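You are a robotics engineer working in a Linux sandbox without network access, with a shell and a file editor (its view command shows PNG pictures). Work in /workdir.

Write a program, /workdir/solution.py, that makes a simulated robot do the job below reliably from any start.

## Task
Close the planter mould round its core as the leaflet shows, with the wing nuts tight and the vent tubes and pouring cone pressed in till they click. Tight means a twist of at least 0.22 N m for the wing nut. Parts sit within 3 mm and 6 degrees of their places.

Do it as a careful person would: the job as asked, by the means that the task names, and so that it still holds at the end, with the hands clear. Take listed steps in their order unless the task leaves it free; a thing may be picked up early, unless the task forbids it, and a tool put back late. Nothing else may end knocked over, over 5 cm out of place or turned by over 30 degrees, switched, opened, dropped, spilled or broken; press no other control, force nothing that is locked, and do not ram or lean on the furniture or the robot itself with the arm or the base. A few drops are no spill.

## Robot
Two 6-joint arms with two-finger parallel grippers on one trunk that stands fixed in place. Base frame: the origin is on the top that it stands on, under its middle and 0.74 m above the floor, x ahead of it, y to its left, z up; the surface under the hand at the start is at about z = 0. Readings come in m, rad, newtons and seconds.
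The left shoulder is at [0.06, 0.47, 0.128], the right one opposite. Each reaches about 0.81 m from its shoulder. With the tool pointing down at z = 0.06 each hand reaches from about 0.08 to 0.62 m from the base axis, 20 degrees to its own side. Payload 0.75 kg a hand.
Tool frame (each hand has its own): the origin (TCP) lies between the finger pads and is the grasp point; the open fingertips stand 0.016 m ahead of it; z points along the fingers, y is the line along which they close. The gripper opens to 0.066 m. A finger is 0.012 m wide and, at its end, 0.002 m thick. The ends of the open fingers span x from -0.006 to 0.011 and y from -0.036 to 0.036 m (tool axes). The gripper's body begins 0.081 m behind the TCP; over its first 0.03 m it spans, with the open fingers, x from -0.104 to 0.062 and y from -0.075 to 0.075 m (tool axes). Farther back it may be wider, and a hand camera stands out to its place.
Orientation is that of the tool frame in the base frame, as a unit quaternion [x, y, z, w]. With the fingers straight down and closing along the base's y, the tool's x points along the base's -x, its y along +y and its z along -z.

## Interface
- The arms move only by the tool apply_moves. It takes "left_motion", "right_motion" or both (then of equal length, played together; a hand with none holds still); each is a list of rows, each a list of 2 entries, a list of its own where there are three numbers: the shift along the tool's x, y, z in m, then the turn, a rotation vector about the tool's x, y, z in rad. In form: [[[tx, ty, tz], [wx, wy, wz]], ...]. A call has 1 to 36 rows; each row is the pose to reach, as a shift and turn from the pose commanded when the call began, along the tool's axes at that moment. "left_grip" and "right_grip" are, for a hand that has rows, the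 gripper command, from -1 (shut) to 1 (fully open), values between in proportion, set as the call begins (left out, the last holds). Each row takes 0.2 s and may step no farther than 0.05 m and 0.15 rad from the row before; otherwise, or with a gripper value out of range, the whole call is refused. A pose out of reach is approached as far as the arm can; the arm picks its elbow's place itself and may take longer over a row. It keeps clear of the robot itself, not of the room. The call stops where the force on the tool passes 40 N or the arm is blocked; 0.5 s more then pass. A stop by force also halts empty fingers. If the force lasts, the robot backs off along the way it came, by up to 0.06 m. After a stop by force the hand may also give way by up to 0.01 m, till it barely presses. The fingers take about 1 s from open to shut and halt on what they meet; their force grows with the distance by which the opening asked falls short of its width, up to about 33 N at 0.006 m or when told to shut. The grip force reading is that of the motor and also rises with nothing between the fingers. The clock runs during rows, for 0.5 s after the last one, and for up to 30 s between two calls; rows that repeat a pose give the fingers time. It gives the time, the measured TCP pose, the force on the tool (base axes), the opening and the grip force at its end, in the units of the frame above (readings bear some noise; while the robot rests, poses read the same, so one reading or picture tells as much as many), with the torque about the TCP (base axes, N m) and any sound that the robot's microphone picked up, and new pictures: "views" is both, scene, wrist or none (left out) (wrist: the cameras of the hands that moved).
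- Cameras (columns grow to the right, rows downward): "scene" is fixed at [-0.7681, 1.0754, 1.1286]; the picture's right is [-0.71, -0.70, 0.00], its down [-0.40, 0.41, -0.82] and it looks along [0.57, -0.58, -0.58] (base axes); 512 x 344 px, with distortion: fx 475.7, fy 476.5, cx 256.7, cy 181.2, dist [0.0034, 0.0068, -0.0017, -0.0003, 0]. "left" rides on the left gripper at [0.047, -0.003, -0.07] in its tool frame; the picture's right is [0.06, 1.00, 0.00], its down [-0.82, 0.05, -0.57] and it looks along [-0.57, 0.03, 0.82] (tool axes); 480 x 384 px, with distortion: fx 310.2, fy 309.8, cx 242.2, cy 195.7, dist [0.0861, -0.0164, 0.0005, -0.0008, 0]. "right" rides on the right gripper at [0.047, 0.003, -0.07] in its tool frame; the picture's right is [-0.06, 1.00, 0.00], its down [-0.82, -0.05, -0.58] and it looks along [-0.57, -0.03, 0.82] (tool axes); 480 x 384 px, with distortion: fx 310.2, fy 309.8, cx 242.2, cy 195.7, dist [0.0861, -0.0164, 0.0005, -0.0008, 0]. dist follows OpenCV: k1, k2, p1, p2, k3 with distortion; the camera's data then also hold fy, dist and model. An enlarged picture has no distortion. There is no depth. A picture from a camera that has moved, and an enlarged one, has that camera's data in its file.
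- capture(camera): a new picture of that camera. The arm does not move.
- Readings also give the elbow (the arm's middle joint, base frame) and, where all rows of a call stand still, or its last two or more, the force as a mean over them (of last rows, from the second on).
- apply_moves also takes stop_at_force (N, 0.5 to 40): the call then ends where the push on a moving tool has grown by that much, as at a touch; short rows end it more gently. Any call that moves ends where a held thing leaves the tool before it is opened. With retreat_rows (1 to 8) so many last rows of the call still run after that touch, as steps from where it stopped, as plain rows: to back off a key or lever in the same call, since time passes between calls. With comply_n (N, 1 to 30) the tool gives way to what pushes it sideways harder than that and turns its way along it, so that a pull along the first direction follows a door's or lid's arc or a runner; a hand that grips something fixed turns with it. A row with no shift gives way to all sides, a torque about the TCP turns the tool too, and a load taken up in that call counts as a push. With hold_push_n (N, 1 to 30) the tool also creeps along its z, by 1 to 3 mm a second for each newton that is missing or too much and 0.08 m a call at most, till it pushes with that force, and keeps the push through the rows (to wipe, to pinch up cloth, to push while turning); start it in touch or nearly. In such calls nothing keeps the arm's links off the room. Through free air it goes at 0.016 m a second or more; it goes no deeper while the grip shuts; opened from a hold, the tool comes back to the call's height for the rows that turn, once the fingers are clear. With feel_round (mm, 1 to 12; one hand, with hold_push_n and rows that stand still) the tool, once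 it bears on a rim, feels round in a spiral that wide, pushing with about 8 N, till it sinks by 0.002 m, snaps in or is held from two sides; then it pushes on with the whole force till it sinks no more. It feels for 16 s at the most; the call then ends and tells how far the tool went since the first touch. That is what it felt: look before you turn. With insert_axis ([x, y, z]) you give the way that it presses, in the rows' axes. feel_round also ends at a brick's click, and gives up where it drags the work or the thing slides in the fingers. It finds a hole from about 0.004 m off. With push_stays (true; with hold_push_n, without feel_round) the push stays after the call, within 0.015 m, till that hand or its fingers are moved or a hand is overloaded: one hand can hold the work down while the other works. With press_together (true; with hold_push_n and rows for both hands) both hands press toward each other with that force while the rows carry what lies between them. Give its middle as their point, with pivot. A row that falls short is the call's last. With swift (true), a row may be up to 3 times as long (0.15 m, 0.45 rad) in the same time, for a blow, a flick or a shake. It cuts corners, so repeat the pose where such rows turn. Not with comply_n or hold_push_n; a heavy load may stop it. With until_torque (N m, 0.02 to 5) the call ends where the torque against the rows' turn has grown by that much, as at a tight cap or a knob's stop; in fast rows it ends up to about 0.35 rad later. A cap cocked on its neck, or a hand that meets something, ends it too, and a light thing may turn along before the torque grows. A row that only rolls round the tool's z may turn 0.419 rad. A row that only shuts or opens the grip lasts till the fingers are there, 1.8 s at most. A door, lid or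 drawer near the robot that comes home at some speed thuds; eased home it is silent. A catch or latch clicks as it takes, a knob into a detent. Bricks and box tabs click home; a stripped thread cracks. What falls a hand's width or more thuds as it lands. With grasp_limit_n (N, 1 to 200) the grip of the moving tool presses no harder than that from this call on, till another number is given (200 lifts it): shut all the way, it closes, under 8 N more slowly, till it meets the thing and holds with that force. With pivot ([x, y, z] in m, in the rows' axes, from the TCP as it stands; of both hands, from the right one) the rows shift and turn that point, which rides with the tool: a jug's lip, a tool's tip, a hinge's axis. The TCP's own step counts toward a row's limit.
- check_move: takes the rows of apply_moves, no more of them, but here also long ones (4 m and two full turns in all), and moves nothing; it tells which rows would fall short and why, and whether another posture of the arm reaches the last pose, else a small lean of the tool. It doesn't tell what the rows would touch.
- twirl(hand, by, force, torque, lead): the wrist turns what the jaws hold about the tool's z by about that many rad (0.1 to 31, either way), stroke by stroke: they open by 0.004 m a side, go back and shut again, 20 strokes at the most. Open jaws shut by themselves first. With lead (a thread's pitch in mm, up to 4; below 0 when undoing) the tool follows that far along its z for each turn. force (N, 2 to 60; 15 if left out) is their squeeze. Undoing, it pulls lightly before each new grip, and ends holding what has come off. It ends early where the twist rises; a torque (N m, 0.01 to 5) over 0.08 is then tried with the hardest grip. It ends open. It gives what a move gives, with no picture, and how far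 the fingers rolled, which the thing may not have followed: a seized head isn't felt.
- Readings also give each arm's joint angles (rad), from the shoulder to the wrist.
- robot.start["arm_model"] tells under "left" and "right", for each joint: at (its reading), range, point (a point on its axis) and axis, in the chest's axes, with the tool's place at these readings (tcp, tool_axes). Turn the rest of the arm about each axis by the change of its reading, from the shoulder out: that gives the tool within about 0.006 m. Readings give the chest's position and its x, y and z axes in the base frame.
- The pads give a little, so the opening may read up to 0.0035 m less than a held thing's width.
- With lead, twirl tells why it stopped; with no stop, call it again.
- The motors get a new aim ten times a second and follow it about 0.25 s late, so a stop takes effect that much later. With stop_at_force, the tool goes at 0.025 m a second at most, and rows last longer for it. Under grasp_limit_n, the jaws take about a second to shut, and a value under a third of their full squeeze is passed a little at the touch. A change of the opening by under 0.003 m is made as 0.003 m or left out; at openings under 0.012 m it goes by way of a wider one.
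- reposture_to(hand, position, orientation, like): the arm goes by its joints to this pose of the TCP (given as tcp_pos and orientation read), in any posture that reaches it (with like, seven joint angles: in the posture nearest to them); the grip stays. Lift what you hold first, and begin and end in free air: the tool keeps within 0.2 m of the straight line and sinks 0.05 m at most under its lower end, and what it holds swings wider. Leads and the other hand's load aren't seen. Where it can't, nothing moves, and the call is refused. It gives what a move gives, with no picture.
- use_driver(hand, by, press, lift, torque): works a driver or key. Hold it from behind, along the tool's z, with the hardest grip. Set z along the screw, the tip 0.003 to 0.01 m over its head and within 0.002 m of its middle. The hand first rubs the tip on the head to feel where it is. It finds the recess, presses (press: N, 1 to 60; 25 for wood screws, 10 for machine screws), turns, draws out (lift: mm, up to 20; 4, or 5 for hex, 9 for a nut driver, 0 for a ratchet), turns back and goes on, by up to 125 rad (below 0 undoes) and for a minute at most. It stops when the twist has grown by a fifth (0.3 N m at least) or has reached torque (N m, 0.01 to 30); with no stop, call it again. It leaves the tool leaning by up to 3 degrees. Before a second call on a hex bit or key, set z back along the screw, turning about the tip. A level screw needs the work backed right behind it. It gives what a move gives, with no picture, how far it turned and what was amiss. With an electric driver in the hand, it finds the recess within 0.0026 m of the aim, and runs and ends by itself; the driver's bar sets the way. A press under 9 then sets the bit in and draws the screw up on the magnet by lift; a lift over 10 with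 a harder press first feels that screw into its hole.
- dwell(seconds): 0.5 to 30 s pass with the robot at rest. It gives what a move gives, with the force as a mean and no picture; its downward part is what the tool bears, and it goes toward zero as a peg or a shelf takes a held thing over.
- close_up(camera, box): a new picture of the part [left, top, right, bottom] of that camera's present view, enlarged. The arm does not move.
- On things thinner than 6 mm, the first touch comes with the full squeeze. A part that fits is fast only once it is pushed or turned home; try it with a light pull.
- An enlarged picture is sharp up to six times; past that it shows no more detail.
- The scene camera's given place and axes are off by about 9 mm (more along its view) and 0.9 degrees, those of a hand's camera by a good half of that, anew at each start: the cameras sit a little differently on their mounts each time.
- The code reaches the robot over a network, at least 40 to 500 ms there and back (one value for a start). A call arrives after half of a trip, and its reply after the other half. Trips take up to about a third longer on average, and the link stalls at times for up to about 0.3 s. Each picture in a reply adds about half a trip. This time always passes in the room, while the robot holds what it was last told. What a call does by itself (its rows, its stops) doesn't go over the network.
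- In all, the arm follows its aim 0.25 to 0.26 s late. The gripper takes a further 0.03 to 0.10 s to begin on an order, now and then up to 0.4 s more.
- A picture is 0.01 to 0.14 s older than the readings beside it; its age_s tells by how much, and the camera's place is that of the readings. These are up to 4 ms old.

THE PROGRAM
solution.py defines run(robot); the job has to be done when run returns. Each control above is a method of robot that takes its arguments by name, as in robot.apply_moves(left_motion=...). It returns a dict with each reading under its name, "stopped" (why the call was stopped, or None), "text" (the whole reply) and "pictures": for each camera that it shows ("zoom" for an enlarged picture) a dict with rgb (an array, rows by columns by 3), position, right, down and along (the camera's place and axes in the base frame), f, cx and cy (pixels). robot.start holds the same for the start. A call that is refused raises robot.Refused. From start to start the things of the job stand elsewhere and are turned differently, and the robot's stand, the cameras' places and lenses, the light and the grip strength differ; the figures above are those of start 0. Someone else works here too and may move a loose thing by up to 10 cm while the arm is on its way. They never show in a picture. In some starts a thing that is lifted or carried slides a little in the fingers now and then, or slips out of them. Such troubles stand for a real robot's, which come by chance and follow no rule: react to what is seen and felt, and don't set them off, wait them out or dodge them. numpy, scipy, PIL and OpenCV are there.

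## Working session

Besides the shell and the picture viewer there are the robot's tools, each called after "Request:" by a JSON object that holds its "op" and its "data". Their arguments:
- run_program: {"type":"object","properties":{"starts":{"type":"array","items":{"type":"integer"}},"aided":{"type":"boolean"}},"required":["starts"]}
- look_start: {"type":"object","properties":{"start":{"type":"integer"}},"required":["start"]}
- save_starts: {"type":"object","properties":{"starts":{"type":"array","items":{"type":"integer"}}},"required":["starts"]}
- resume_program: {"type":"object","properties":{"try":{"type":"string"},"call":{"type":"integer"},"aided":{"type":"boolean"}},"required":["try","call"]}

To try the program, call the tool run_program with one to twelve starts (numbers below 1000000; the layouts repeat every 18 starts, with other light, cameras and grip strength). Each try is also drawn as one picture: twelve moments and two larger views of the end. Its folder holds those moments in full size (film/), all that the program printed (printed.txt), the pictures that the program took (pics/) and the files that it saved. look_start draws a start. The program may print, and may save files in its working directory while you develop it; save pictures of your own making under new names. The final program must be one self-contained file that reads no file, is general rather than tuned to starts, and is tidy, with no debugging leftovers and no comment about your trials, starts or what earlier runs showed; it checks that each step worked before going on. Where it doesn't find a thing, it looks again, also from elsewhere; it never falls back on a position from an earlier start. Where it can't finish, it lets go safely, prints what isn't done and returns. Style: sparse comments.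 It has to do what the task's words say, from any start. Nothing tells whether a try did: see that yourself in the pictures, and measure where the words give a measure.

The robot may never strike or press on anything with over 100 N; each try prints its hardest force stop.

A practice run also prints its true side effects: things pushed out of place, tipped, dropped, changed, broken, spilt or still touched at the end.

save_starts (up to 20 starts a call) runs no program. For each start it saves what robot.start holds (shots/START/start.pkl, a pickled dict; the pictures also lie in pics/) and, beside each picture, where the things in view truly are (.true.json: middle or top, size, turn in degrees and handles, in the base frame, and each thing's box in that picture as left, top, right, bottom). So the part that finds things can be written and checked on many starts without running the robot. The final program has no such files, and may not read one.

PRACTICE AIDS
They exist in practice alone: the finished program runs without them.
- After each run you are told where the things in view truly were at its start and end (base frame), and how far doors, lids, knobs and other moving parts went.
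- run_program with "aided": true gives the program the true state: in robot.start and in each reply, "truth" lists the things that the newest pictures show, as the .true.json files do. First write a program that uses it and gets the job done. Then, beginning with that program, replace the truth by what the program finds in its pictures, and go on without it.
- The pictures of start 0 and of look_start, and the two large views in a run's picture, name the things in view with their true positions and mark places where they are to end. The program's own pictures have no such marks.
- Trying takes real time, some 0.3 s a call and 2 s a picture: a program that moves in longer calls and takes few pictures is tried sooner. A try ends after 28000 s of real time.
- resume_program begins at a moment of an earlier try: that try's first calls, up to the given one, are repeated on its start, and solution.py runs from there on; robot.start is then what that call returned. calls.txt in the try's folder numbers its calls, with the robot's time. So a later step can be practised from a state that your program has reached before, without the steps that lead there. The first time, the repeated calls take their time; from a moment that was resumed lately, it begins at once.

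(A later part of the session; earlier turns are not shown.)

```bash
cd /workdir && cp tmp/sol_050.py solution.py; cat tmp/off.txt; for d in runs/052_*; do echo "## $d"; grep -E "ZOOM|REJ|PASS|candid|examine|locate|Trace|Error|found wing|^calls" $d/o.txt | sed 's/\[\([^]]*\)\] \[.*/[\1]/' | cut -c1-200; done
```

```text
candidates 0.63 v0.57 (0.523,-0.291,0.007)|0.61 v0.58 (0.335,-0.186,0.009)|0.61 v0.46 (0.442,-0.278,0.009)
10.01291823387146
046_start55 ['0.23/97@1.8', '0.57/5@1.7']
046_start57 ['0.64/16@1.9', '0.27/115@1.8']
046_start61 ['0.48/3@1.8', '0.27/2@1.8']
046_start65 ['0.35/2@1.8', '0.19/1@1.8']
046_start69 ['0.00/0@1.6', '0.20/34@1.6']
## runs/052_start113
  found wing nut 0.81 (0.29,-0.19)|0.77 (0.60,-0.27)|0.74 (0.19,-0.44)|0.73 (0.07,-0.34)|0.57 (0.07,-0.32)
  locate ['0.83/108', '0.83/109', '0.82/110']
ZOOM false [ 0.29 -0.188 0.009] 0.83 0.72/220 0.76/220
  locate ['0.71/120', '0.69/118', '0.72/118']
ZOOM false [ 0.292 -0.187 0.009] 0.72 0.58/220 0.62/220
  locate ['0.71/112', '0.70/111', '0.70/111']
ZOOM real [ 0.599 -0.267 0.009] 0.71 0.57/220 0.63/220
  locate ['0.70/113', '0.70/114', '0.45/116']
ZOOM real [ 0.597 -0.265 0.009] 0.70 0.55/220 0.67/220
  locate ['0.72/116', '0.73/117', '0.74/112', '0.44/95']
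ZOOM real [ 0.191 -0.446 0.009] 0.74 0.62/220 0.68/220
  locate ['0.73/116', '0.71/118', '0.73/117']
ZOOM real [ 0.193 -0.446 0.009] 0.73 0.58/220 0.67/220
  locate ['0.76/118', '0.74/116', '0.76/117', '0.38/92']
ZOOM real [ 0.064 -0.341 0.009] 0.76 0.61/220 0.71/220
  locate ['0.73/117', '0.73/117', '0.74/120']
ZOOM real [ 0.065 -0.34 0.009] 0.74 0.56/220 0.67/220
  candidates wing nut 0.77 (0.598,-0.065,0.125)|0.69 (0.609,0.232,0.125)|0.67 (0.594,0.263,0.125)|0.66 (0.595,-0.041,0.125)|0.66 (0.444,-0.131,0.009)|0.65 (0.060,-0.340,0.028)|0.61 (0.446,-0.203,0.009
  examine 0.32/205 [ 0. 0.7 0.1 0. 0. -1.6] 0.32/205 [ 0. 0.7 0.1 0. 0. -1.6] 0.29/197 [ 2.8 -3.3 2.5 12.7 -11. 0.9]
REJECTED [ 0.598 -0.065 0.125] a wing nut went missing
  examine 0.52/190 [ 0.8 -0.5 -0.3 -3.4 0.3 -1.2] 0.52/190 [ 0.8 -0.5 -0.3 -3.4 0.3 -1.2] 0.53/180 [ 3.2 -0.8 4.1 32.4 -11.6 -9.1]
PASSED [0.608 0.232 0.125]
  examine 0.30/193 [ 0.2 -0.3 -4.1 -2.6 -0.1 154.2] 0.12/194 [ 1.9 -0.8 -0.1 1.8 -2.3 -2. ] 0.25/200 [ 2.2 -1.7 -0.9 8.1 12.1 0.7]
REJECTED [0.594 0.263 0.125] a wing nut went missing
  examine 0.38/207 [ 1.4 0.2 10.1 9.5 28.3 8. ] 0.09/197 [ 0.4 -1.1 0.4 -1.7 -7.2 -2. ] 0.38/207 [ 1.4 0.2 10.1 9.5 28.3 8. ]
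PASSED [ 0.594 -0.03 0.127]
  locate ['0.25/24', '0.33/21', '0.46/23', '0.32/62']
ZOOM false [ 0.44 -0.115 0.009] 0.46 0.36/84 0.40/57
PASSED [ 0.44 -0.113 0.009]
  examine 0.34/183 [ 1.1 -0.5 5.1 2.2 0.8 64.5] 0.18/217 [-0.2 0.2 0.4 1.4 -0.4 10.7] 0.33/193 [-4.9 1.6 4.6 20.4 -1. 28.7]
PASSED [ 0.065 -0.34 0.027]
  locate ['0.32/61', '0.37/57', '0.48/52', '0.31/83']
ZOOM false [ 0.44 -0.196 0.009] 0.48 0.23/171 0.22/110
PASSED [ 0.44 -0.196 0.009]
  locate ['0.28/120', '0.28/120', '0.34/108', '0.33/104']
REJECTED [ 0.458 -0.262 0.012] a wing nut went missing
  locate ['0.27/103', '0.27/102', '0.34/120', '0.33/120']
REJECTED [ 0.456 -0.18 0.009] a wing nut went missing
  locate ['0.34/78', '0.26/88', '0.32/120', '0.30/120']
REJECTED [ 0.446 -0.22 0.009] a wing nut went missing
  locate ['0.24/94', '0.34/71', '0.33/120']
REJECTED [ 0.446 -0.093 0.009] a wing nut went missing
  examine 0.47/211 [ 2.6 3.6 -8.1 -10. 15. -12. ] 0.17/186 [ 0.3 -0.4 -2.3 2.6 -2. 5.6] 0.47/211 [ 2.6 3.6 -8.1 -10. 15. -12. ]
PASSED [0.583 0.176 0.128]
calls 132 sim 259 wall 243 in calls 170 cpu 64
## runs/052_start116
  found wing nut 0.73 (0.51,-0.29)|0.72 (0.07,-0.30)|0.72 (0.58,-0.37)|0.63 (0.32,-0.42)|0.52 (0.46,-0.16)
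  locate ['0.49/119', '0.47/120', '0.63/115']
ZOOM real [ 0.509 -0.294 0.009] 0.63 0.55/220 0.59/220
  locate ['0.64/120', '0.64/120', '0.66/120']
ZOOM real [ 0.509 -0.293 0.009] 0.66 0.52/220 0.62/220
  locate ['0.72/113', '0.72/117', '0.73/114']
ZOOM real [ 0.068 -0.297 0.009] 0.73 0.58/220 0.72/220
  locate ['0.75/120', '0.74/120', '0.75/120']
ZOOM real [ 0.068 -0.298 0.008] 0.75 0.56/220 0.61/220
  locate ['0.76/109', '0.77/107', '0.76/109']
ZOOM real [ 0.577 -0.368 0.009] 0.77 0.60/220 0.66/220
  locate ['0.76/120', '0.77/120', '0.76/120', '0.31/120']
ZOOM real [ 0.577 -0.367 0.008] 0.77 0.47/220 0.55/220
  locate ['0.56/117', '0.77/113', '0.78/114']
ZOOM false [ 0.312 -0.419 0.009] 0.78 0.51/220 0.58/220
  locate ['0.67/117', '0.68/118', '0.67/118']
ZOOM false [ 0.312 -0.419 0.009] 0.68 0.60/220 0.69/220
  candidates wing nut 0.75 (0.584,-0.124,0.125)|0.66 (0.448,-0.229,0.009)|0.64 (0.446,-0.159,0.007)|0.63 (0.449,-0.333,0.009)|0.61 (0.581,-0.024,0.125)|0.60 (0.411,0.111,0.028)|0.59 (0.448,-0.188,0.00
  examine 0.24/220 [ 1.1 7.1 -22.3 -9.8 9. -3.6] 0.15/220 [-2. -0.5 -2. -0.9 -3.1 1.9] 0.24/220 [ 1.1 7.1 -22.3 -9.8 9. -3.6]
REJECTED [ 0.584 -0.124 0.125] a wing nut went missing
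  locate ['0.18/10', '0.36/5']
REJECTED [ 0.448 -0.229 0.009] a wing nut went missing
  locate ['0.41/42', '0.43/42', '0.31/73', '0.28/48']
ZOOM false [ 0.443 -0.162 0.007] 0.43 0.28/154 0.38/98
PASSED [ 0.443 -0.162 0.007]
  locate ['0.22/23', '0.26/22', '0.30/42', '0.28/40']
REJECTED [ 0.449 -0.333 0.009] a wing nut went missing
  examine 0.30/220 [-1.4 -0.1 -1.1 4.6 4. 3.7] 0.30/220 [-1.4 -0.1 -1.1 4.6 4. 3.7] 0.23/198 [ 2.1 1.6 0.1 30.1 -4.5 -1.9]
REJECTED [ 0.581 -0.024 0.125] a wing nut went missing
  examine 0.27/150 [ 1.7 -0.3 1.3 0.6 1. 91.7] 0.09/194 [-0.1 -0.3 0.9 4.8 1.4 0.2] 0.09/173 [ -5.1 -0.4 7.2 4.2 35.9 -35.5]
REJECTED [0.411 0.111 0.028] a wing nut went missing
  locate ['0.52/68', '0.37/25', '0.67/27', '0.58/28']
ZOOM false [ 0.437 -0.179 0.009] 0.67 0.76/84 0.00/0
PASSED [ 0.437 -0.178 0.009]
REJECTED [ 0.163 -0.582 0.009] the right arm was stopped on its way
  locate ['0.15/87', '0.20/61', '0.27/103', '0.25/95']
REJECTED [ 0.269 -0.249 0.009] a wing nut went missing
  examine 0.15/195 [ 0.2 -0.6 -0.3 -4.4 -0.7 -0.6] 0.15/195 [ 0.2 -0.6 -0.3 -4.4 -0.7 -0.6] 0.15/195 [ 0.7 -0.8 -2.9 1.9 -1.9 22. ]
REJECTED [0.416 0.05 0.028] a wing nut went missing
  locate ['0.09/110', '0.10/113', '0.20/120', '0.19/120']
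REJECTED [ 0.2 -0.577 0.007] a wing nut went missing
  examine 0.18/213 [-1. -0.4 0.8 2.8 5.4 -0.6] 0.18/213 [-1. -0.4 0.8 2.8 5.4 -0.6] 0.17/193 [-0.5 -2.1 5.4 3.8 -4.2 19. ]
REJECTED [ 0.206 -0.085 0.028] a wing nut went missing
calls 139 sim 286 wall 247 in calls 179 cpu 59
## runs/052_start120
  found wing nut 0.84 (0.10,-0.06)|0.72 (0.47,-0.02)|0.68 (0.07,-0.14)|0.55 (0.14,-0.25)|0.50 (0.45,-0.01)
  locate ['0.42/118', '0.76/113', '0.77/116']
ZOOM false [ 0.091 -0.057 0.008] 0.77 0.64/220 0.68/220
  locate ['0.75/110', '0.76/111', '0.79/112']
ZOOM false [ 0.092 -0.057 0.009] 0.79 0.59/220 0.69/220
  locate ['0.69/120', '0.70/118', '0.73/120']
ZOOM real [ 0.471 -0.025 0.009] 0.73 0.57/220 0.63/220
  locate ['0.78/111', '0.76/111', '0.76/116']
ZOOM real [ 0.471 -0.024 0.008] 0.78 0.62/220 0.71/220
  locate ['0.20/118', '0.75/110', '0.75/111']
ZOOM real [ 0.065 -0.144 0.009] 0.75 0.53/220 0.69/220
  locate ['0.72/120', '0.72/120', '0.69/120']
ZOOM real [ 0.066 -0.144 0.008] 0.72 0.60/220 0.67/220
  locate ['0.23/120', '0.40/120', '0.78/113']
ZOOM real [ 0.14 -0.246 0.009] 0.78 0.65/220 0.68/217
  locate ['0.72/112', '0.73/111', '0.73/111']
ZOOM real [ 0.142 -0.243 0.008] 0.73 0.63/220 0.68/220
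  candidates wing nut 0.75 (0.611,-0.029,0.125)|0.73 (0.098,-0.055,0.028)|0.69 (0.111,0.380,0.009)|0.68 (0.611,0.142,0.125)|0.67 (0.609,-0.058,0.125)|0.67 (0.079,-0.146,0.011)|0.66 (0.158,0.427,0.009)
  examine 0.22/220 [-0.2 -0.8 5.6 1.2 0.8 62.8] 0.15/220 [ 0.3 -0.3 2.3 -0.2 0.2 -1.2] 0.20/220 [-2.9 0.2 9.6 24.4 11.3 13.2]
REJECTED [ 0.611 -0.029 0.125] a wing nut went missing
  examine 0.38/159 [ -4.8 -3.1 6.7 29.7 -10. 27.2] 0.17/220 [-0.6 0. 0.9 2.9 0.1 2.5] 0.38/159 [ -4.8 -3.1 6.7 29.7 -10. 27.2]
PASSED [ 0.095 -0.061 0.019]
  locate ['0.20/112', '0.18/110', '0.25/113', '0.23/117']
REJECTED [0.111 0.38 0.009] a wing nut went missing
  examine 0.55/220 [ 0. -0.6 -0.5 1.2 2.5 -20.5] 0.42/211 [-0.2 1. 0.4 -2.3 0.8 -4.7] 0.37/220 [ 2. -7.4 0.1 -15. 4.5 -15.1]
PASSED [0.61 0.141 0.124]
  examine 0.41/163 [-2.7 0.7 1.8 -0.8 -0.8 94.4] 0.31/196 [-1.2 0.5 3.1 -1.3 3.7 4.7] 0.33/203 [ -4. 1.8 -0.6 7.4 16.5 -22.4]
PASSED [ 0.612 -0.059 0.127]
  locate ['0.32/78', '0.30/69', '0.78/98']
ZOOM real [ 0.065 -0.144 0.009] 0.78 0.58/220 0.75/130
PASSED [ 0.065 -0.144 0.008]
  locate ['0.15/109', '0.25/112', '0.28/112', '0.20/120']
REJECTED [0.158 0.427 0.009] a wing nut went missing
  examine 0.46/204 [ 2.1 1.3 -2.7 0.6 3.2 80.8] 0.32/202 [ -0.3 -0.3 -2.1 -2.8 -1.1 -11.7] 0.29/205 [ -1.7 -2.1 7.2 -25.5 17.9 -12.7]
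PASSED [0.608 0.252 0.127]
  examine 0.58/185 [ 2.6 -4.4 -2.8 6.7 -3.9 -29.5] 0.36/194 [ 0.9 -0.3 -1.7 -3.8 1.7 -5.1] 0.58/185 [ 2.6 -4.4 -2.8 6.7 -3.9 -29.5]
PASSED [ 0.077 -0.137 0.024]
  locate ['0.17/113', '0.15/113', '0.42/120', '0.38/111']
ZOOM false [ 0.621 -0.129 0.009] 0.42 0.12/220 0.14/220
PASSED [ 0.621 -0.129 0.009]
  examine 0.22/197 [ 0.1 -1.7 -0.3 -2.1 5.3 -0.8] 0.22/197 [ 0.1 -1.7 -0.3 -2.1 5.3 -0.8] 0.19/161 [ 1. -2.5 3.3 15.2 -6.9 -36.7]
REJECTED [0.395 0.127 0.028] a wing nut went missing
  locate ['0.12/120', '0.10/120', '0.30/110']
REJECTED [ 0.675 -0.167 0.009] a wing nut went missing
calls 135 sim 277 wall 244 in calls 177 cpu 56
```

```bash
cd /workdir; wc -l src/*.py; cat src/g_find.py
```

```text
   200 src/a_geom.py
   173 src/b_vision.py
   227 src/c_parts.py
   239 src/d_arm.py
   114 src/e_fit.py
   193 src/f_plan.py
   161 src/g_find.py
   179 src/h_hands.py
   147 src/i_start.py
   313 src/j_carry.py
   426 src/k_build.py
  2372 total
# ---------------------------------------------------------------- finding things

ENOUGH = 0.45       # share of a thing's edges that a picture has to bear out


def clues(shot):
    """For each colour class, how much each pixel speaks for it; grey things show by their contrast."""
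    view = shot.view
    size = max(5, int(5 * MM * view.f / shot.camera()[2, 3]) | 1)
    out = likeness(view.rgb)
    out[WHITE] *= ramp(view.rgb.min(2), 0.45, 0.62)
    contrast = cv2.morphologyEx(np.sqrt(view.rgb.mean(2)), cv2.MORPH_GRADIENT, np.ones((size, size)))
    coloured = cv2.dilate(out[[ORANGE, GREEN, BLUE]].max(0), np.ones((size + 2, size + 2)))
    out[STEEL] = ramp(contrast, 0.04, 0.14) * (1 - coloured)
    return out


def silhouette(shot, placed, floor=0.0):
    """Where the fingers are in a picture, and what stands higher than a floor."""
    mask = np.zeros(shot.view.size[::-1], np.uint8)
    C = inv(shot.camera())
    stage = Stage(shot.fingers() + [(m, C @ T) for m, T in placed] + [(FINGERS[0], shift(z=-1))])
    high = apply(shot.camera(), np.dstack([stage.xy, np.ones_like(stage.w)]) / stage.w[..., None])[..., 2].max(1)
    uv = shot.view.c + shot.view.f * stage.xy[high > floor + 0.004]
    for corners in np.round(np.clip(uv, -9000, 9000)).astype(np.int32):
        cv2.fillConvexPoly(mask, corners, 1)
    return cv2.dilate(mask, np.ones((7, 7), np.uint8))


def seeing(shots, point, within=1.05):
    """The shots that show a point, the nearest to their middle first."""
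    off = [abs((shot.pixels(point) / shot.view.size - [0.5, 0.45]) * 2).max() for shot in shots]
    return [shots[k] for k in np.argsort(off) if off[k] < within]


class Search:
    """Looks for things in several pictures at once: every place on the table is tried against the colours seen
    along the rays through it, and the best places are checked by fitting the thing's edges."""

    CELL = 0.003

    def __init__(self, shots, lo=(-0.04, -0.6), hi=(0.69, 0.6), floor=0.0):
        self.shots, self.clues, self.floor = shots, [clues(shot) for shot in shots], floor
        self.chance = np.random.default_rng(0)
        self.ground = np.mgrid[lo[0] - 0.06:hi[0] + 0.06:self.CELL, lo[1] - 0.06:hi[1] + 0.06:self.CELL]
        self.ground = self.ground.transpose(1, 2, 0)
        self.within = ((self.ground > lo) & (self.ground < hi)).all(2) & (norm(self.ground, axis=2) > 0.1)
        self.within &= (self.ground[..., 0] > -0.04) & (Map(STAND).gaps(self.level(-floor)) > 0.003)

    def level(self, z):
        return np.dstack([self.ground, np.full(self.within.shape, self.floor + z)])

    def layer(self, maps, z):
        total, P = 0, self.level(z)
        for shot, picture in zip(self.shots, maps):
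            uv = np.clip(shot.pixels(P), -9, 9000).astype(np.float32)
            total = total + cv2.remap(picture, uv, None, cv2.INTER_LINEAR)
        return total[..., 0] / np.maximum(total[..., 1], 1)

    def votes(self, kind, rest, maps):
        """Yaws and, for each, how well the thing would explain the colours at every place."""
        P = apply(rest, kind.marks)
        levels = np.linspace(P[:, 2].max(), P[:, 2].min(), min(5, int(np.ptp(P[:, 2]) / 0.012) + 1), endpoint=False)
        if np.ptp(P[:, 2]) < 0.025:
            slices = [(self.layer(maps, np.percentile(P[:, 2], 75)), P)]
        else:
            slices = [(self.layer(maps, z), P[abs(P[:, 2] - z) < 0.0065]) for z in levels]
        yaws = np.arange(0, 360 / (kind.order or 360) if abs(rest[2, 2]) > 0.99 else 360, 15) * DEG
        if kind is LEAFLET:
            yaws = np.arange(-12, 13, 6) * DEG
        half = int(norm(P[:, :2], axis=1).max() / self.CELL) + 6
        scores = np.zeros((len(yaws),) + self.within.shape, np.float32)
        for score, yaw in zip(scores, yaws):
            for layer, points in slices:
                inside = np.zeros((2 * half + 1,) * 2, np.float32)
                i, j = np.round(apply(turn(z=yaw), points)[:, :2] / self.CELL).astype(int).T + half
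                inside[i, j] = 1
                halo = cv2.dilate(inside, np.ones((9, 9))) - cv2.dilate(inside, np.ones((5, 5)))
                score += cv2.filter2D(layer, -1, inside / inside.sum() - 0.7 * halo / halo.sum()) / len(slices)
        return yaws, scores

    def best_views(self, kind, pose, free):
        """The shots that show most of a thing, the best first."""
        P, worth = apply(pose, kind.points[::len(kind.points) // 40 + 1]), []
        for shot, mask in zip(self.shots, free):
            uv = shot.pixels(P)
            u, v = uv[shot.view.inside(uv, 3)].astype(int).T
            worth.append((mask[v, u].sum() / len(P)) ** 2 * shot.view.f / norm(P[0] - shot.camera()[:3, 3]))
        return [self.shots[k] for k in np.argsort(worth)[::-1] if worth[k] > 0.4 * max(worth)]

    @staticmethod
    def fit(kind, guess, shot, known, error, count):
        centre = apply(guess, kind.centre)
        near = [(m, T) for m, T in known if norm(apply(T, m.V.mean(0)) - centre) < 0.2]
        axes = flat(*centre[:2], heading(guess[:, 2]), centre[2])
        sway = (0.3, 0.3) if abs(guess[2, 2]) > 0.9 else (8, 2)
        return Fit(kind.mesh, guess, [shot], axes, (8, 8, 1, *sway, 15), error, near, count)

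    def check(self, kind, guesses, views, known):
        """The guess that fits best, each picture for itself since they agree only to some millimetres."""
        error, options = 0.002 + 0.03 * max(kind.size), []
        rough = sorted((self.fit(kind, g, views[0], known, error, 50) for g in guesses), key=lambda f: -f.support)
        for first in rough:
            if len(options) < 3 and all(kind.differ(first.pose, o.pose) > 0.003 for o in options):
                fits = [self.fit(kind, first.pose, shot, known, error, 120) for shot in views[:3]]
                best = max(fits, key=lambda f: f.support * f.seen ** 0.3)
                best.support = (2 * best.support + np.mean([f.support for f in fits])) / 3
                options.append(best)
        return max(options, key=lambda f: f.support)

    def variants(self, kind, pose, rests):
        """Other ways in which a thing might lie at about the same place."""
        centre, scatter = apply(pose, kind.centre)[:2], self.chance.normal
        lying = [(rest, heading(pose[:, 2]) - heading(rest[:, 2])) for rest in rests if abs(rest[2, 2]) < 0.9]
        return [flat(*scatter(centre, 0.003), along + scatter(yaw, 8) * DEG, self.floor) @ rest
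                for rest, along in lying for yaw in (-45, -20, 0, 0, 20, 45, 90, 160, 200, 270)]

    def find(self, kind, count, known, tries=3, fallen=False):
        """Fits for up to `count` things besides the known ones, and the failed candidates, the best first."""
        holders = [(m, T) for m, T in known if kind in (CLIP, TUBE) and (m.C == WOOD).all() and not self.floor]
        solid = [(m, T) for m, T in known if not holders or (m.C != WOOD).any()]
        free = [np.float32(1 - silhouette(shot, solid, self.floor)) for shot in self.shots]
        maps = [np.dstack([clue[kind.clue].max(0) * mask, mask]) for clue, mask in zip(self.clues, free)]
        rests = kind.rests + (kind.fallen if fallen else [])
        ballots = [self.votes(kind, rest, maps) for rest in rests]
        sockets = Map(holders + STAND).gaps(self.level(0)) < 0
        for rest, (_, scores) in zip(rests, ballots):
            scores *= sockets == (apply(rest, kind.mesh.V)[:, 2].min() > MM)
        heights, found = Map(solid + STAND), []
        vacant = self.within & (heights.gaps(self.level(0.004)) > (0 if self.floor else 0.003))
        if self.floor:
            vacant &= heights.gaps(self.level(-0.004)) <= 0
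        best = np.max([scores.max(0) for _, scores in ballots], 0)
        for _ in range(count + tries):
            vote, peak = (best * vacant).max(), self.ground.reshape(-1, 2)[(best * vacant).argmax()]
            good = [f for f in found if f.support > ENOUGH]
            if vote < 0.1 or len(good) >= count and vote < 0.7 * min(f.vote for f in good[:count]):
                break
            near = vacant & (norm(self.ground - peak, axis=2) < 0.006 + 0.2 * max(kind.size))
            vacant &= norm(self.ground - peak, axis=2) > 0.004 + 0.5 * np.sort(kind.size)[1]
            guesses = [(s[near].max(), flat(*self.ground[near][s[near].argmax()], yaw, self.floor) @ rest)
                       for rest, (yaws, scores) in zip(rests, ballots) for yaw, s in zip(yaws, scores)]
            guesses = sorted(guesses, key=lambda o: -o[0])[:max(24, 12 * len(rests))]
            guesses = [g for v, g in guesses if v > 0.8 * vote - 0.05]
            views = self.best_views(kind, guesses[0], free)
            if not views:
                continue
            others = known + [(kind.mesh, f.pose) for f in good]
            fit = self.check(kind, guesses, views, others)
            for _ in range(3):
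                if fallen and 0.35 < fit.support < 0.65:
                    fit = self.check(kind, self.variants(kind, fit.pose, rests) + [fit.pose], views, others)
            fit.vote, fit.centre = vote, apply(fit.pose, kind.centre)
            if self.floor and heights.gaps(np.r_[fit.centre[:2], self.floor - 0.004]) > 0:
                continue
            twins = [f for f in found if norm(f.centre - fit.centre) < 0.004 + 0.6 * min(kind.size)]
            if all(fit.support > f.support for f in twins):
                found = sorted([f for f in found if f not in twins] + [fit], key=lambda f: -f.support)
            if fit.support > ENOUGH:
                vacant &= Map([(kind.mesh, fit.pose)]).gaps(self.level(0)) > 0.003
        return found
```

```bash
cd /workdir; cat src/i_start.py
```

```text
# ---------------------------------------------------------------- getting to know the table

def places(lo, hi):
    grid = np.mgrid[lo[0]:hi[0]:0.03, lo[1]:hi[1]:0.03].reshape(2, -1).T
    grid = np.c_[grid, np.full(len(grid), 0.03)]
    return grid[Map(STAND).gaps(grid) > 0]


TABLE = (0.0, -0.58), (0.66, 0.63)
LID_TOP = 0.116
FLOORS = 0, 0.019, LID_TOP      # the table, the plate or a block, the lid


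def cover(height):
    """What the arms keep above until they know what stands on the table."""
    return [(prism(box(500, 800), 0, height, ANY), shift(0.3))]


class Bench(Hands):
    def calibrate_fingers(self, cal, arm):
        poses = [self.gaze(arm, np.array([0.3, arm.shoulder[1] / 2, 0]), 0.42, yaw * DEG, 15 * DEG)
                 for yaw in range(0, 360, 30)]
        q = self.usable(arm, poses, self.map())
        self.travel(arm, arm.fk(min(q, key=lambda p: duration([arm.q, p]))), OPEN)
        arm.gain = table_gain(self.robot.capture(camera=arm.side)["pictures"][arm.side]["rgb"])
        shots = [self.shoot(arm)]
        for opening in (0.04, 0.018):
            arm.set_fingers(opening)
            shots.append(self.shoot(arm))
        cal.add_fingers(shots, (8 * MM, 3 * MM, 1 * MM, 0.4 * MM))
        return shots

    def landmark(self, thing, shot, guess, error):
        spread = np.array([1, 1, 1, 0.25, 0.25, 0.25]) * error / MM
        return Fit(thing.kind.mesh, guess, [shot], frame(thing.centre()), spread, error, self.around(thing))

    def calibrate_on_plate(self, cal, shot):
        plate, centre = self.plate, self.plate.pose[:2, 3]
        guesses = [plate.pose]
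        if sum(s.arm is shot.arm for s, t in cal.sightings if t) < 3:
            found = Search([shot], centre - 0.15, centre + 0.15).find(PLATE, 1, [], 0)
            guesses += [PLATE.nearest(f.pose, plate.pose) for f in found]
        fit = max((self.landmark(plate, shot, guess, 12 * MM) for guess in guesses), key=lambda f: f.quality)
        fit = self.landmark(plate, shot, fit.pose, 6 * MM)
        self.note("cal", shot, fit, cal)
        if fit.quality > 0.6:
            cal.add(shot, plate, fit)
            cal.solve()

    def calibrate_on_all(self, cal, shots, error):
        for thing in self.things:
            for shot in seeing(shots, thing.centre(), 0.9):
                fit = self.landmark(thing, shot, thing.pose, error)
                cal.sightings.pop((shot, thing), None)
                if fit.quality > 0.6 and fit.seen > 60:
                    cal.add(shot, thing, fit)
        cal.solve()
        self.note("calibrated", cal)

    def first_sight(self, kind, shots):
        """The thing's pose in the first picture that shows it well; the cameras do not agree yet."""
        for shot in shots:
            for fit in Search([shot]).find(kind, 1, [], 0):
                self.note("first", kind, fit)
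                if fit.quality > 0.6:
                    return fit.pose
        raise Trouble("the %s was not found" % kind.name)

    def place_leaflet(self, guess, shots):
        """The leaflet's stand is only to be kept clear of, by a wider margin where it was seen poorly."""
        shots = [s for s in shots if s.view.inside(s.pixels(apply(guess, LEAFLET.points[::50]))).mean() > 0.1]
        fit = shots and Fit(LEAFLET.mesh, guess, shots, frame(guess[:3, 3]), (15, 15, 1, 0.2, 0.5, 3), 15 * MM)
        pose, margin = (fit.pose, 0.011) if fit and fit.support > 0.5 and fit.seen > 250 else (guess, 0.02)
        self.note("leaflet", margin, U(pose), fit and (round(fit.support, 2), fit.seen))
        self.leaflet = [(LEAFLET.mesh, shift(x, y) @ pose) for x in (-margin, 0) for y in (-margin, margin)]

    def missing(self, kind):
        return kind.count - sum(t.kind is kind for t in self.things)

    def known(self):
        return self.meshes() + STAND + self.leaflet

    def add_found(self, kind, search, enough, fallen=False):
        count = self.missing(kind)
        fits = search.find(kind, count, self.known(), 4, fallen) if count else []
        self.note("found", kind, fits)
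        self.things += [Thing(kind, kind.settled(fit.pose, fit.pose)) for fit in fits[:count] if fit.support > enough]

    def take_stock(self, kinds, shots):
        """Finds all things of these kinds, and takes more pictures for as long as some are missing."""
        for attempt in range(3):
            if attempt:
                shots += self.survey(places(*TABLE), 0.38, 4, shots)
            search = Search(shots)
            for kind in kinds:
                if kind is CLIP:
                    self.clips_in_sockets(shots)
                self.add_found(kind, search, ENOUGH - 0.05 * attempt, attempt > 0)
            if not any(self.missing(kind) for kind in kinds):
                break

    def clips_in_sockets(self, shots):
        for holder in [t for t in self.things if t.kind is CLIP_BLOCK]:
            sockets = apply(holder.pose, np.outer([-78, -26, 26, 78], EX) * MM)[:, :2]
            search = Search(shots, sockets.min(0) - 0.01, sockets.max(0) + 0.01)
            search.within &= norm(search.ground[:, :, None] - sockets, axis=3).min(2) < 0.009
            self.add_found(CLIP, search, 0.3)

    def candidates(self, kind, shots, *bounds):
        """Poses for a missing thing, also on top of others. Places where it was sought in vain come late."""
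        def promise(fit):
            return fit.support - 0.06 * sum(t.kind is kind and norm(t.centre() - fit.centre) < 0.02 for t in self.missed)

        count = self.missing(kind) + 2
        fits = [fit for floor in FLOORS
                for fit in Search(shots, *bounds, floor=floor).find(kind, count, self.known(), 3, True)[:count]]
        fits = sorted((fit for fit in fits if fit.support > ENOUGH - 0.05), key=promise, reverse=True)
        self.note("candidates", kind, fits)
        return [kind.settled(fit.pose, fit.pose) for fit in fits]

    def get_ready(self):
        cal = Calibration(self.arms)
        self.fixtures = cover(130)
        for arm in self.arms:
            self.park(arm)
        scene = Shot(None, self.robot.capture(camera="scene")["pictures"]["scene"])
        self.fixtures = cover(260)
        hands = [shot for arm in self.arms[::-1] for shot in self.calibrate_fingers(cal, arm)]
        shots = self.survey(places(*TABLE), 0.42, 10)
        plate, leaflet = (self.first_sight(kind, [scene] + shots) for kind in (PLATE, LEAFLET))
        self.plate = Thing(PLATE, plate)
        self.things = [self.plate]
        self.fixtures = cover(130) + [(LEAFLET.mesh, shift(-0.02, y) @ leaflet) for y in (-0.02, 0.02)]
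        close = []
        for arm in self.arms[::-1]:
            for _ in self.tour(arm, self.varied_views(arm, apply(self.plate.pose, [0, 0, 0.04]), 5)):
                close.append(self.shoot(arm, self.plate.points(), 0.015))
                self.calibrate_on_plate(cal, close[-1])
        cal.add_fingers(hands, [0.6 * MM])
        self.calibrate_on_all(cal, shots + close, 6 * MM)
        self.place_leaflet(frame(self.plate.pose[:3, 3] - plate[:3, 3]) @ leaflet, shots + close)
        self.take_stock([LID, QUARTER, CORE], shots)
        for error in (8 * MM, 4 * MM):
            self.calibrate_on_all(cal, shots + close, error)
        self.take_stock([VENT_BLOCK, CLIP_BLOCK, CLIP, TUBE, CONE, NUT], shots)
        self.fixtures = self.leaflet
        self.note("stock", shots)
```

```bash
cd /workdir; cat src/j_carry.py
```

```text
# ---------------------------------------------------------------- picking and carrying

class Porter(Bench):
    def seated(self, kind=None):
        return [t for t in self.things if t.seat is not None and kind in (None, t.kind)]

    def mould(self, without=None):
        return sum((t.kind.mesh.moved(t.seat) for t in self.seated() if t is not without), PLATE.mesh)

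    def move_mould(self, pose, share, without=None):
        change = untwist(inv(self.plate.pose) @ pose) * [1, 1, 0, 0, 0, 1]
        self.plate.pose = self.plate.pose @ twist(change * share)
        for thing in self.seated():
            if thing is not without:
                thing.pose = self.plate.pose @ thing.seat

    def see_mould(self, shot, part):
        """The plate's pose as this picture has it; `part` may hide some of the mould and is not counted to it."""
        plate, mesh, fits = self.plate, self.mould(part), []
        for error in (2.5 * MM, 8 * MM):
            spread = np.array([0.6, 0.6, 0.4, 0.12, 0.12, 0.15]) * error / MM
            fit = Fit(mesh, plate.pose, [shot], frame(plate.centre()), spread, error,
                      [(part.kind.mesh, part.pose)], 300)
            self.note("mould", fit, shot)
            fits.append(fit)
            if fit.support > 0.4:
                break
        if fit.support < fits[0].support + 0.05:
            fit = fits[0]
        if fit.seen < 60:
            return fit.pose if fit.seen > 18 and fit.support > 0.4 else plate.pose
        if fit.support < 0.25:
            self.mould_lost = True
            raise Trouble("the mould was not where it had been")
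        self.move_mould(fit.pose, 0.3 if fit is fits[0] else 1, part)
        return fit.pose

    def find_mould(self):
        def fit(guess, error, count):
            return Fit(mesh, guess, shots, frame(self.plate.centre()), (15, 15, 1, 0.3, 0.3, 12), error, count=count)

        mesh, shots = self.mould(), self.survey(self.plate.centre()[None], 0.42, 1)
        if shots:
            steps = np.linspace(-0.1, 0.1, 9)
            best = max((fit(shift(x, y) @ self.plate.pose, 14 * MM, 80) for x in steps for y in steps),
                       key=lambda f: f.support)
            best = fit(best.pose, 4 * MM, 300)
            self.note("found mould", best.support, U(inv(self.plate.pose) @ best.pose))
            if best.support > 0.35:
                self.move_mould(best.pose, 1)
        self.mould_lost = False

    def examine(self, arm, thing):
        """Looks at a part on the mould. Returns the plate's pose in that picture, or None if the part is not seen."""
        shot, before = self.shoot(arm, thing.points(), 0.035), inv(self.plate.pose) @ thing.pose
        plate = self.see_mould(shot, thing)
        guess = plate @ before
        around = [(m, plate @ inv(self.plate.pose) @ T) for m, T in self.around(thing)]
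        tilt = 1 if thing.kind in (CORE, QUARTER, LID) else 4
        fits = [Fit(thing.kind.mesh, guess, [shot], guess, k * np.array([1, 1, 2.5, tilt, tilt, 5]), k * 2 * MM, around)
                for k in (1, 3)]
        if thing.kind is NUT and fits[0].support < 0.5:
            fits += [Fit(NUT.mesh, guess @ turn(z=yaw * DEG), [shot], guess, (1, 1, 4, 2, 2, 20), 4 * MM, around)
                     for yaw in range(0, 180, 20)]
        if thing.kind is CLIP and thing.seat is not None and fits[0].support < 0.5:
            raised = [plate @ thing.seat @ shift(z=z * MM) for z in range(0, 85, 12)]
            fits += [Fit(CLIP.mesh, pose, [shot], guess, (2, 2, 8, 4, 4, 8), 4 * MM, around) for pose in raised]
        fit = max(fits, key=lambda f: f.support - 0.06 * (f is not fits[0]))
        self.note("examine", thing, [fit] + fits[:2], shot, plate)
        if fit.support > 0.33:
            thing.pose = fit.pose
            return plate
        return None

    def is_nut(self, arm, fit, around):
        """Any cluster of edges can pass for a wing nut, but not in a much enlarged picture."""
        if fit.support < 0.68:
            shot = self.shoot(arm, apply(fit.pose, NUT.points), 0.02)
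            fit = Fit(NUT.mesh, fit.pose, [shot], frame(apply(fit.pose, NUT.centre)), (3, 3, 3, 8, 8, 8), 3 * MM, around)
            self.note("zoom", fit, shot)
        return fit.support > 0.4

    def make_out(self, arm, thing, margin):
        """Looks closely at a loose part and at what stands next to it; False if it is not seen for sure.

        A tube has to look better by a margin than it would with its ends swapped.
        """
        def score(fit):
            return fit.support * fit.seen ** 0.2

        if thing.points()[:, 2].min() > 0.013:
            return self.examine(arm, thing) is not None
        kind, centre, around = thing.kind, thing.centre()[:2], self.around(thing)
        shot = self.shoot(arm, thing.points(), 0.075)
        search = Search([shot], centre - 0.025, centre + 0.025)
        fits = [search.fit(kind, thing.pose, shot, around, error, 120) for error in (3 * MM, 8 * MM)]
        fits += search.find(kind, 1, around, 1, max(f.support for f in fits) < 0.6)
        best = max(fits, key=score)
        swapped = [search.fit(kind, best.pose @ shift(z=z * MM) @ turn(x=np.pi), shot, around, 3 * MM, 120)
                   for z in (42, 49, 56) if kind is TUBE]
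        doubt = swapped and abs(max(f.support for f in swapped) - best.support) < margin
        best = max([best] + swapped, key=score)
        self.note("locate", thing, fits + swapped, best, shot)
        if best.support < ENOUGH - 0.05 or kind is NUT and not self.is_nut(arm, best, around):
            return False
        thing.pose = kind.settled(search.fit(kind, best.pose, shot, around, 1.5 * MM, 240).pose, thing.pose)
        for other in self.things:
            if other.seat is None and other not in (thing, self.plate):
                if norm(other.points() - thing.centre(), axis=1).min() < 0.07:
                    fit = search.fit(other.kind, other.pose, shot, self.around(other), 6 * MM, 120)
                    if fit.support > 0.55 and fit.seen > 50:
                        other.pose = other.kind.settled(fit.pose, other.pose)
        return not doubt

    def confirm(self, thing):
        if not self.make_out(self.go_and_see(thing), thing, 0):
            self.miss(thing)

    def locate(self, arm, thing):
        """Makes sure how a part lies, if need be with a look from another side."""
        if not self.make_out(arm, thing, 0.08):
            start, opening = arm.tool, arm.gap
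            self.confirm(thing)
            self.travel(arm, start, opening)

    def planner(self, thing, extra=()):
        """A wing nut can also be stood on the lid to be taken anew."""
        shelf = [lid.pose @ turn(z=side * DEG) @ flat(0.06, y, yaw * DEG, 0.0079)
                 for lid in self.seated(LID) if thing.kind is NUT
                 for side in range(0, 360, 90) for y in (-0.02, 0.02) for yaw in range(0, 360, 30)]
        return Planner(self.arms, thing.kind, self.map([thing], extra), shelf)

    def grasp(self, thing, arm, grip):
        """False if the thing turns out to lie otherwise than the grip was chosen for."""
        before = thing.pose @ grip.pose
        self.travel(arm, before @ BACK, grip.opening)
        self.locate(arm, thing)
        exact = thing.pose @ grip.pose
        if (norm(untwist(inv(before) @ exact) / np.repeat([0.025, 0.25], 3)) > 1
                or self.planner(thing).take(arm, grip, thing.pose) == np.inf):
            return False
        T = exact @ shift(z=-grip.dip(exact) / max(0.6, -exact[2, 2]))
        above = T @ shift(z=-0.028)
        thing.failed.append(grip)
        self.straight(arm, above, 0.015)
        arm.settle(above, grip.point, 2.5 * MM, 3 * MM, 2 * DEG, 2)
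        arm.follow(line(arm, above, T), step=0.015)
        if norm(arm.error(T)[:3]) > 0.009:
            raise Trouble("the fingers did not get round a %s" % thing.kind.name)
        arm.settle(T, grip.point, 1.5 * MM, 2 * MM, 1.5 * DEG, 3)
        arm.taken = inv(grip.pose @ twist(untwist(inv(exact) @ arm.tool) * [1, 0, 1, 0, 1, 0]))
        arm.grasp = arm.hold = arm.taken
        self.note("at", U(inv(exact) @ arm.tool))
        arm.set_fingers(0)
        self.note("gap", arm.gap, arm.squeeze)
        if not grip.least < arm.gap < grip.width + 0.002:
            arm.set_fingers(grip.opening)
            raise Trouble("the fingers did not close on a %s" % thing.kind.name)
        arm.held, arm.grip = thing, thing.failed.pop()
        return True

    def in_hand(self, arm, shot):
        """Updates how the part sits in the fingers. It is trusted to sit as it was taken unless it shows otherwise."""
        def fit(grasp, tipped=0, spread=(1, 0.6, 1, 1, 1.5, 1), error=2 * MM):
            guess = about(tool @ grasp, apply(tool, arm.grip.point), rot(tipped * DEG * tool[:3, 1]))
            return Fit(thing.kind.mesh, guess, [shot], tool, spread, error, self.around(thing))

        thing, tool = arm.held, shot.tool()
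        grasps = [arm.taken] if arm.grasp is arm.taken else [arm.taken, arm.grasp]
        firm, arm.grasp = max(((fit(grasp), grasp) for grasp in grasps), key=lambda o: o[0].support)
        slid = max((fit(arm.grasp, tipped, (6, 1, 6, 3, 12, 3), 6 * MM)
                    for tipped in ((0,) if firm.support > 0.45 else (0, -15, 15, -35, 35))), key=lambda f: f.support)
        self.note("held", arm, firm, slid, shot)
        if slid.support > max(0.3, firm.support + 0.1):
            arm.grasp, firm = inv(tool) @ slid.pose, slid
        arm.hold, thing.pose = inv(tool) @ firm.pose, firm.pose

    def let_go(self, arm, pose):
        thing, arm.held = arm.held, None
        thing.pose = pose
        arm.set_fingers(arm.grip.opening)
        self.straight(arm, arm.tool @ BACK)

    def set_down(self, arm, pose):
        self.travel(arm, shift(z=0.015) @ pose @ inv(arm.hold))
        self.in_hand(arm, self.shoot(arm, apply(arm.tool @ arm.hold, arm.held.kind.points), 0.02))
        if arm.ease(arm.ik(pose @ inv(arm.hold))) < -0.03 or arm.grip.dip(pose @ inv(arm.hold)) > 0.006:
            floor = apply(pose, arm.held.kind.points)[:, 2].min()
            pose = shift(z=floor - apply(arm.tool, self.outline(arm))[:, 2].min()) @ arm.held.pose
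        T = pose @ inv(arm.hold)
        self.straight(arm, shift(z=0.004) @ T, 0.008)
        self.straight(arm, shift(z=-0.002) @ T, 0.004, touching=True)
        self.let_go(arm, pose)

    def loose(self, kind):
        """The parts to choose from. Any that lie on the mould are in the way and come first."""
        parts = [t for t in self.things if t.kind is kind and t.seat is None]
        return [t for t in parts if abs(apply(inv(self.plate.pose), t.centre())[:2]).max() < 0.105] or parts

    def plan(self, kind, goals, rise, may_relay):
        """The part to take next, the arm and grip for it, and the goal or else a spot to bring it to."""
        options = []
        for thing in self.loose(kind):
            planner = self.planner(thing)
            for pose in thing.pose @ np.array(kind.flips):
                takes = planner.takes(pose, thing.failed)
                if takes:
                    options.append((planner.direct(takes, pose, goals, rise) or (np.inf,), takes, thing, pose))
        options.sort(key=lambda o: (o[0][0], o[1][0][0]))
        self.note("plans", np.round([o[0][0] for o in options], 1), [len(o[1]) for o in options])
        for direct, takes, thing, pose in options:
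            thing.pose = pose
            if direct[0] > (4 if may_relay else 12):
                relay = self.planner(thing).relay(takes, goals, rise)
                self.note("relay", relay and (round(relay[0], 1), relay[1].side, U(relay[3])))
                if relay and relay[0] < direct[0]:
                    return thing, relay[1], relay[2], None, relay[3]
            if direct[0] < np.inf:
                return thing, direct[1], direct[2], direct[3], None
        return None

    def shoves(self, thing):
        """Ways to push a part to more room in reach, off its middle so that it turns: (cost, arm, poses, step)."""
        P, others = thing.points(), self.map([thing])
        ring = np.array([[r * np.cos(a), r * np.sin(a), 0.015] for r in (0.06, 0.11) for a in range(19)])
        for yaw in range(0, 360, 20):
            way = flat(*thing.centre()[:2], yaw * DEG, max(0, P[:, 2].min()))
            local, step = apply(inv(way), P), 0.04 * way[:3, 0]
            if min(others.gaps(P + k * step + 0.003 * EZ).min() for k in (0.5, 1)) < 0.001:
                continue
            room = others.gaps(way[:3, 3] + step + ring).clip(0).mean()
            room -= 0.5 * max(0.5, min(norm((way[:3, 3] + step - arm.shoulder)[:2]) for arm in self.arms))
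            for y, aside, back, roll in product(np.ptp(local[:, 1]) * np.array([-0.3, 0.3]), (0, -20, 20, -40, 40),
                                                (0, 25), range(0, 360, 90)):
                x = local[abs(local[:, 1] - y) < 0.012, 0].min()
                hand = turn(aside * DEG, -back * DEG) @ turn(z=roll * DEG) @ DOWN @ shift(z=-TIP)
                tools = np.array([way @ shift(x + d, y, 0.004) @ hand for d in (-0.022, 0, 0.018, 0.035)])
                cost = 1e-4 * (abs(aside) + back) + self.chance.uniform(0, 0.005) - room
                yield from ((cost, arm, tools, step) for arm in self.arms)

    def shove(self, thing):
        hand, everything, others = hand_points(0), self.map(), self.map([thing])
        for _, arm, tools, step in sorted(self.shoves(thing), key=lambda o: o[0]):
            q = arm.ik(np.r_[tools, tools @ BACK])
            if arm.ease(q).min() > 0.05 and min(everything.clearance(arm, q[:1], hand, 0.02).min(),
                                                others.clearance(arm, q, hand, 0.02).min()) > 0.003:
                break
        else:
            self.miss(thing, "lies where it cannot be taken")
        start, end = tools[0], tools[-1]
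        self.note("shove", thing.kind.name, arm.side, np.round(thing.centre(), 3), step)
        self.travel(arm, start @ BACK, 0)
        self.straight(arm, start, 0.015)
        arm.settle(start, (0, 0, TIP), 3 * MM, 2 * MM, 2 * DEG, 2)
        arm.follow(line(arm, start, end), touching=True, step=0.005)
        self.straight(arm, frame(-0.3 * step) @ arm.tool @ BACK)
        thing.pose = frame(0.7 * step) @ thing.pose
        self.locate(self.go_and_see(thing), thing)

    def free_one(self, kind):
        """For when no part of a kind can be taken: looks at one again and, if it does lie so, shoves it."""
        loose = self.loose(kind)
        if not loose:
            raise Trouble("a %s was not found" % kind.name)
        thing = loose[self.chance.integers(len(loose))]
        before = thing.pose
        self.locate(self.go_and_see(thing), thing)
        if kind.differ(before, thing.pose) < 0.008:
            self.shove(thing)
        return thing

    def fetch(self, kind, seats, rise):
        """Picks up a part in a way that suits one of the seats; returns the arm and that seat."""
        relays = 0
        for _ in range(8):
            plate = self.plate.pose
            plan = self.plan(kind, plate @ np.array(seats), rise, relays < 2)
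            if plan is None:
                thing = self.free_one(kind)
                continue
            thing, arm, grip, goal, spot = plan
            self.note("take", kind.name, arm.side, np.round(thing.centre(), 3), round(thing.pose[2, 2], 2), np.round(grip.pose[:3, 2], 2), grip.cost)
            if self.grasp(thing, arm, grip):
                on_mould = thing.points()[:, 2].min() > 0.013 and thing.pose[2, 2] > 0.9
                self.straight(arm, shift(z=rise if on_mould else 0.03) @ arm.tool)
                if spot is None:
                    return arm, inv(plate) @ goal
                self.set_down(arm, spot)
                relays += 1
        self.miss(thing, "could not be picked up")

    def put_aside(self, arm, extra=()):
        """Puts the held part on the table, if need be just as it hangs in the fingers."""
        kind, planner = arm.held.kind, self.planner(arm.held, extra)
        spots, costs = planner.spots(kind.stands + [(6, kind.resting(arm.tool @ arm.hold))])
        costs += planner.at_rest(arm, arm.grip, spots) + norm(spots[:, :2, 3] - arm.tool[:2, 3], axis=1)
        best = cheapest(zip(costs, spots), lambda spot: planner.room(arm, arm.grip, spot))
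        if not best:
            raise Trouble("there is no room to put a %s down" % kind.name)
        self.set_down(arm, best[1])

    def recover(self):
        """Gets the hands up and empty."""
        for arm in self.arms * 2:
            try:
                self.check_hold(arm)
                if self.map().clearance(arm, arm.q[None], self.outline(arm))[0] < 0.015:
                    self.straight(arm, shift(z=0.05) @ arm.tool if arm.held else arm.tool @ BACK)
                if arm.held:
                    self.put_aside(arm)
            except Trouble as trouble:
                print("While clearing the hands: %s." % trouble)
                self.note("trouble in recover", trouble)
```

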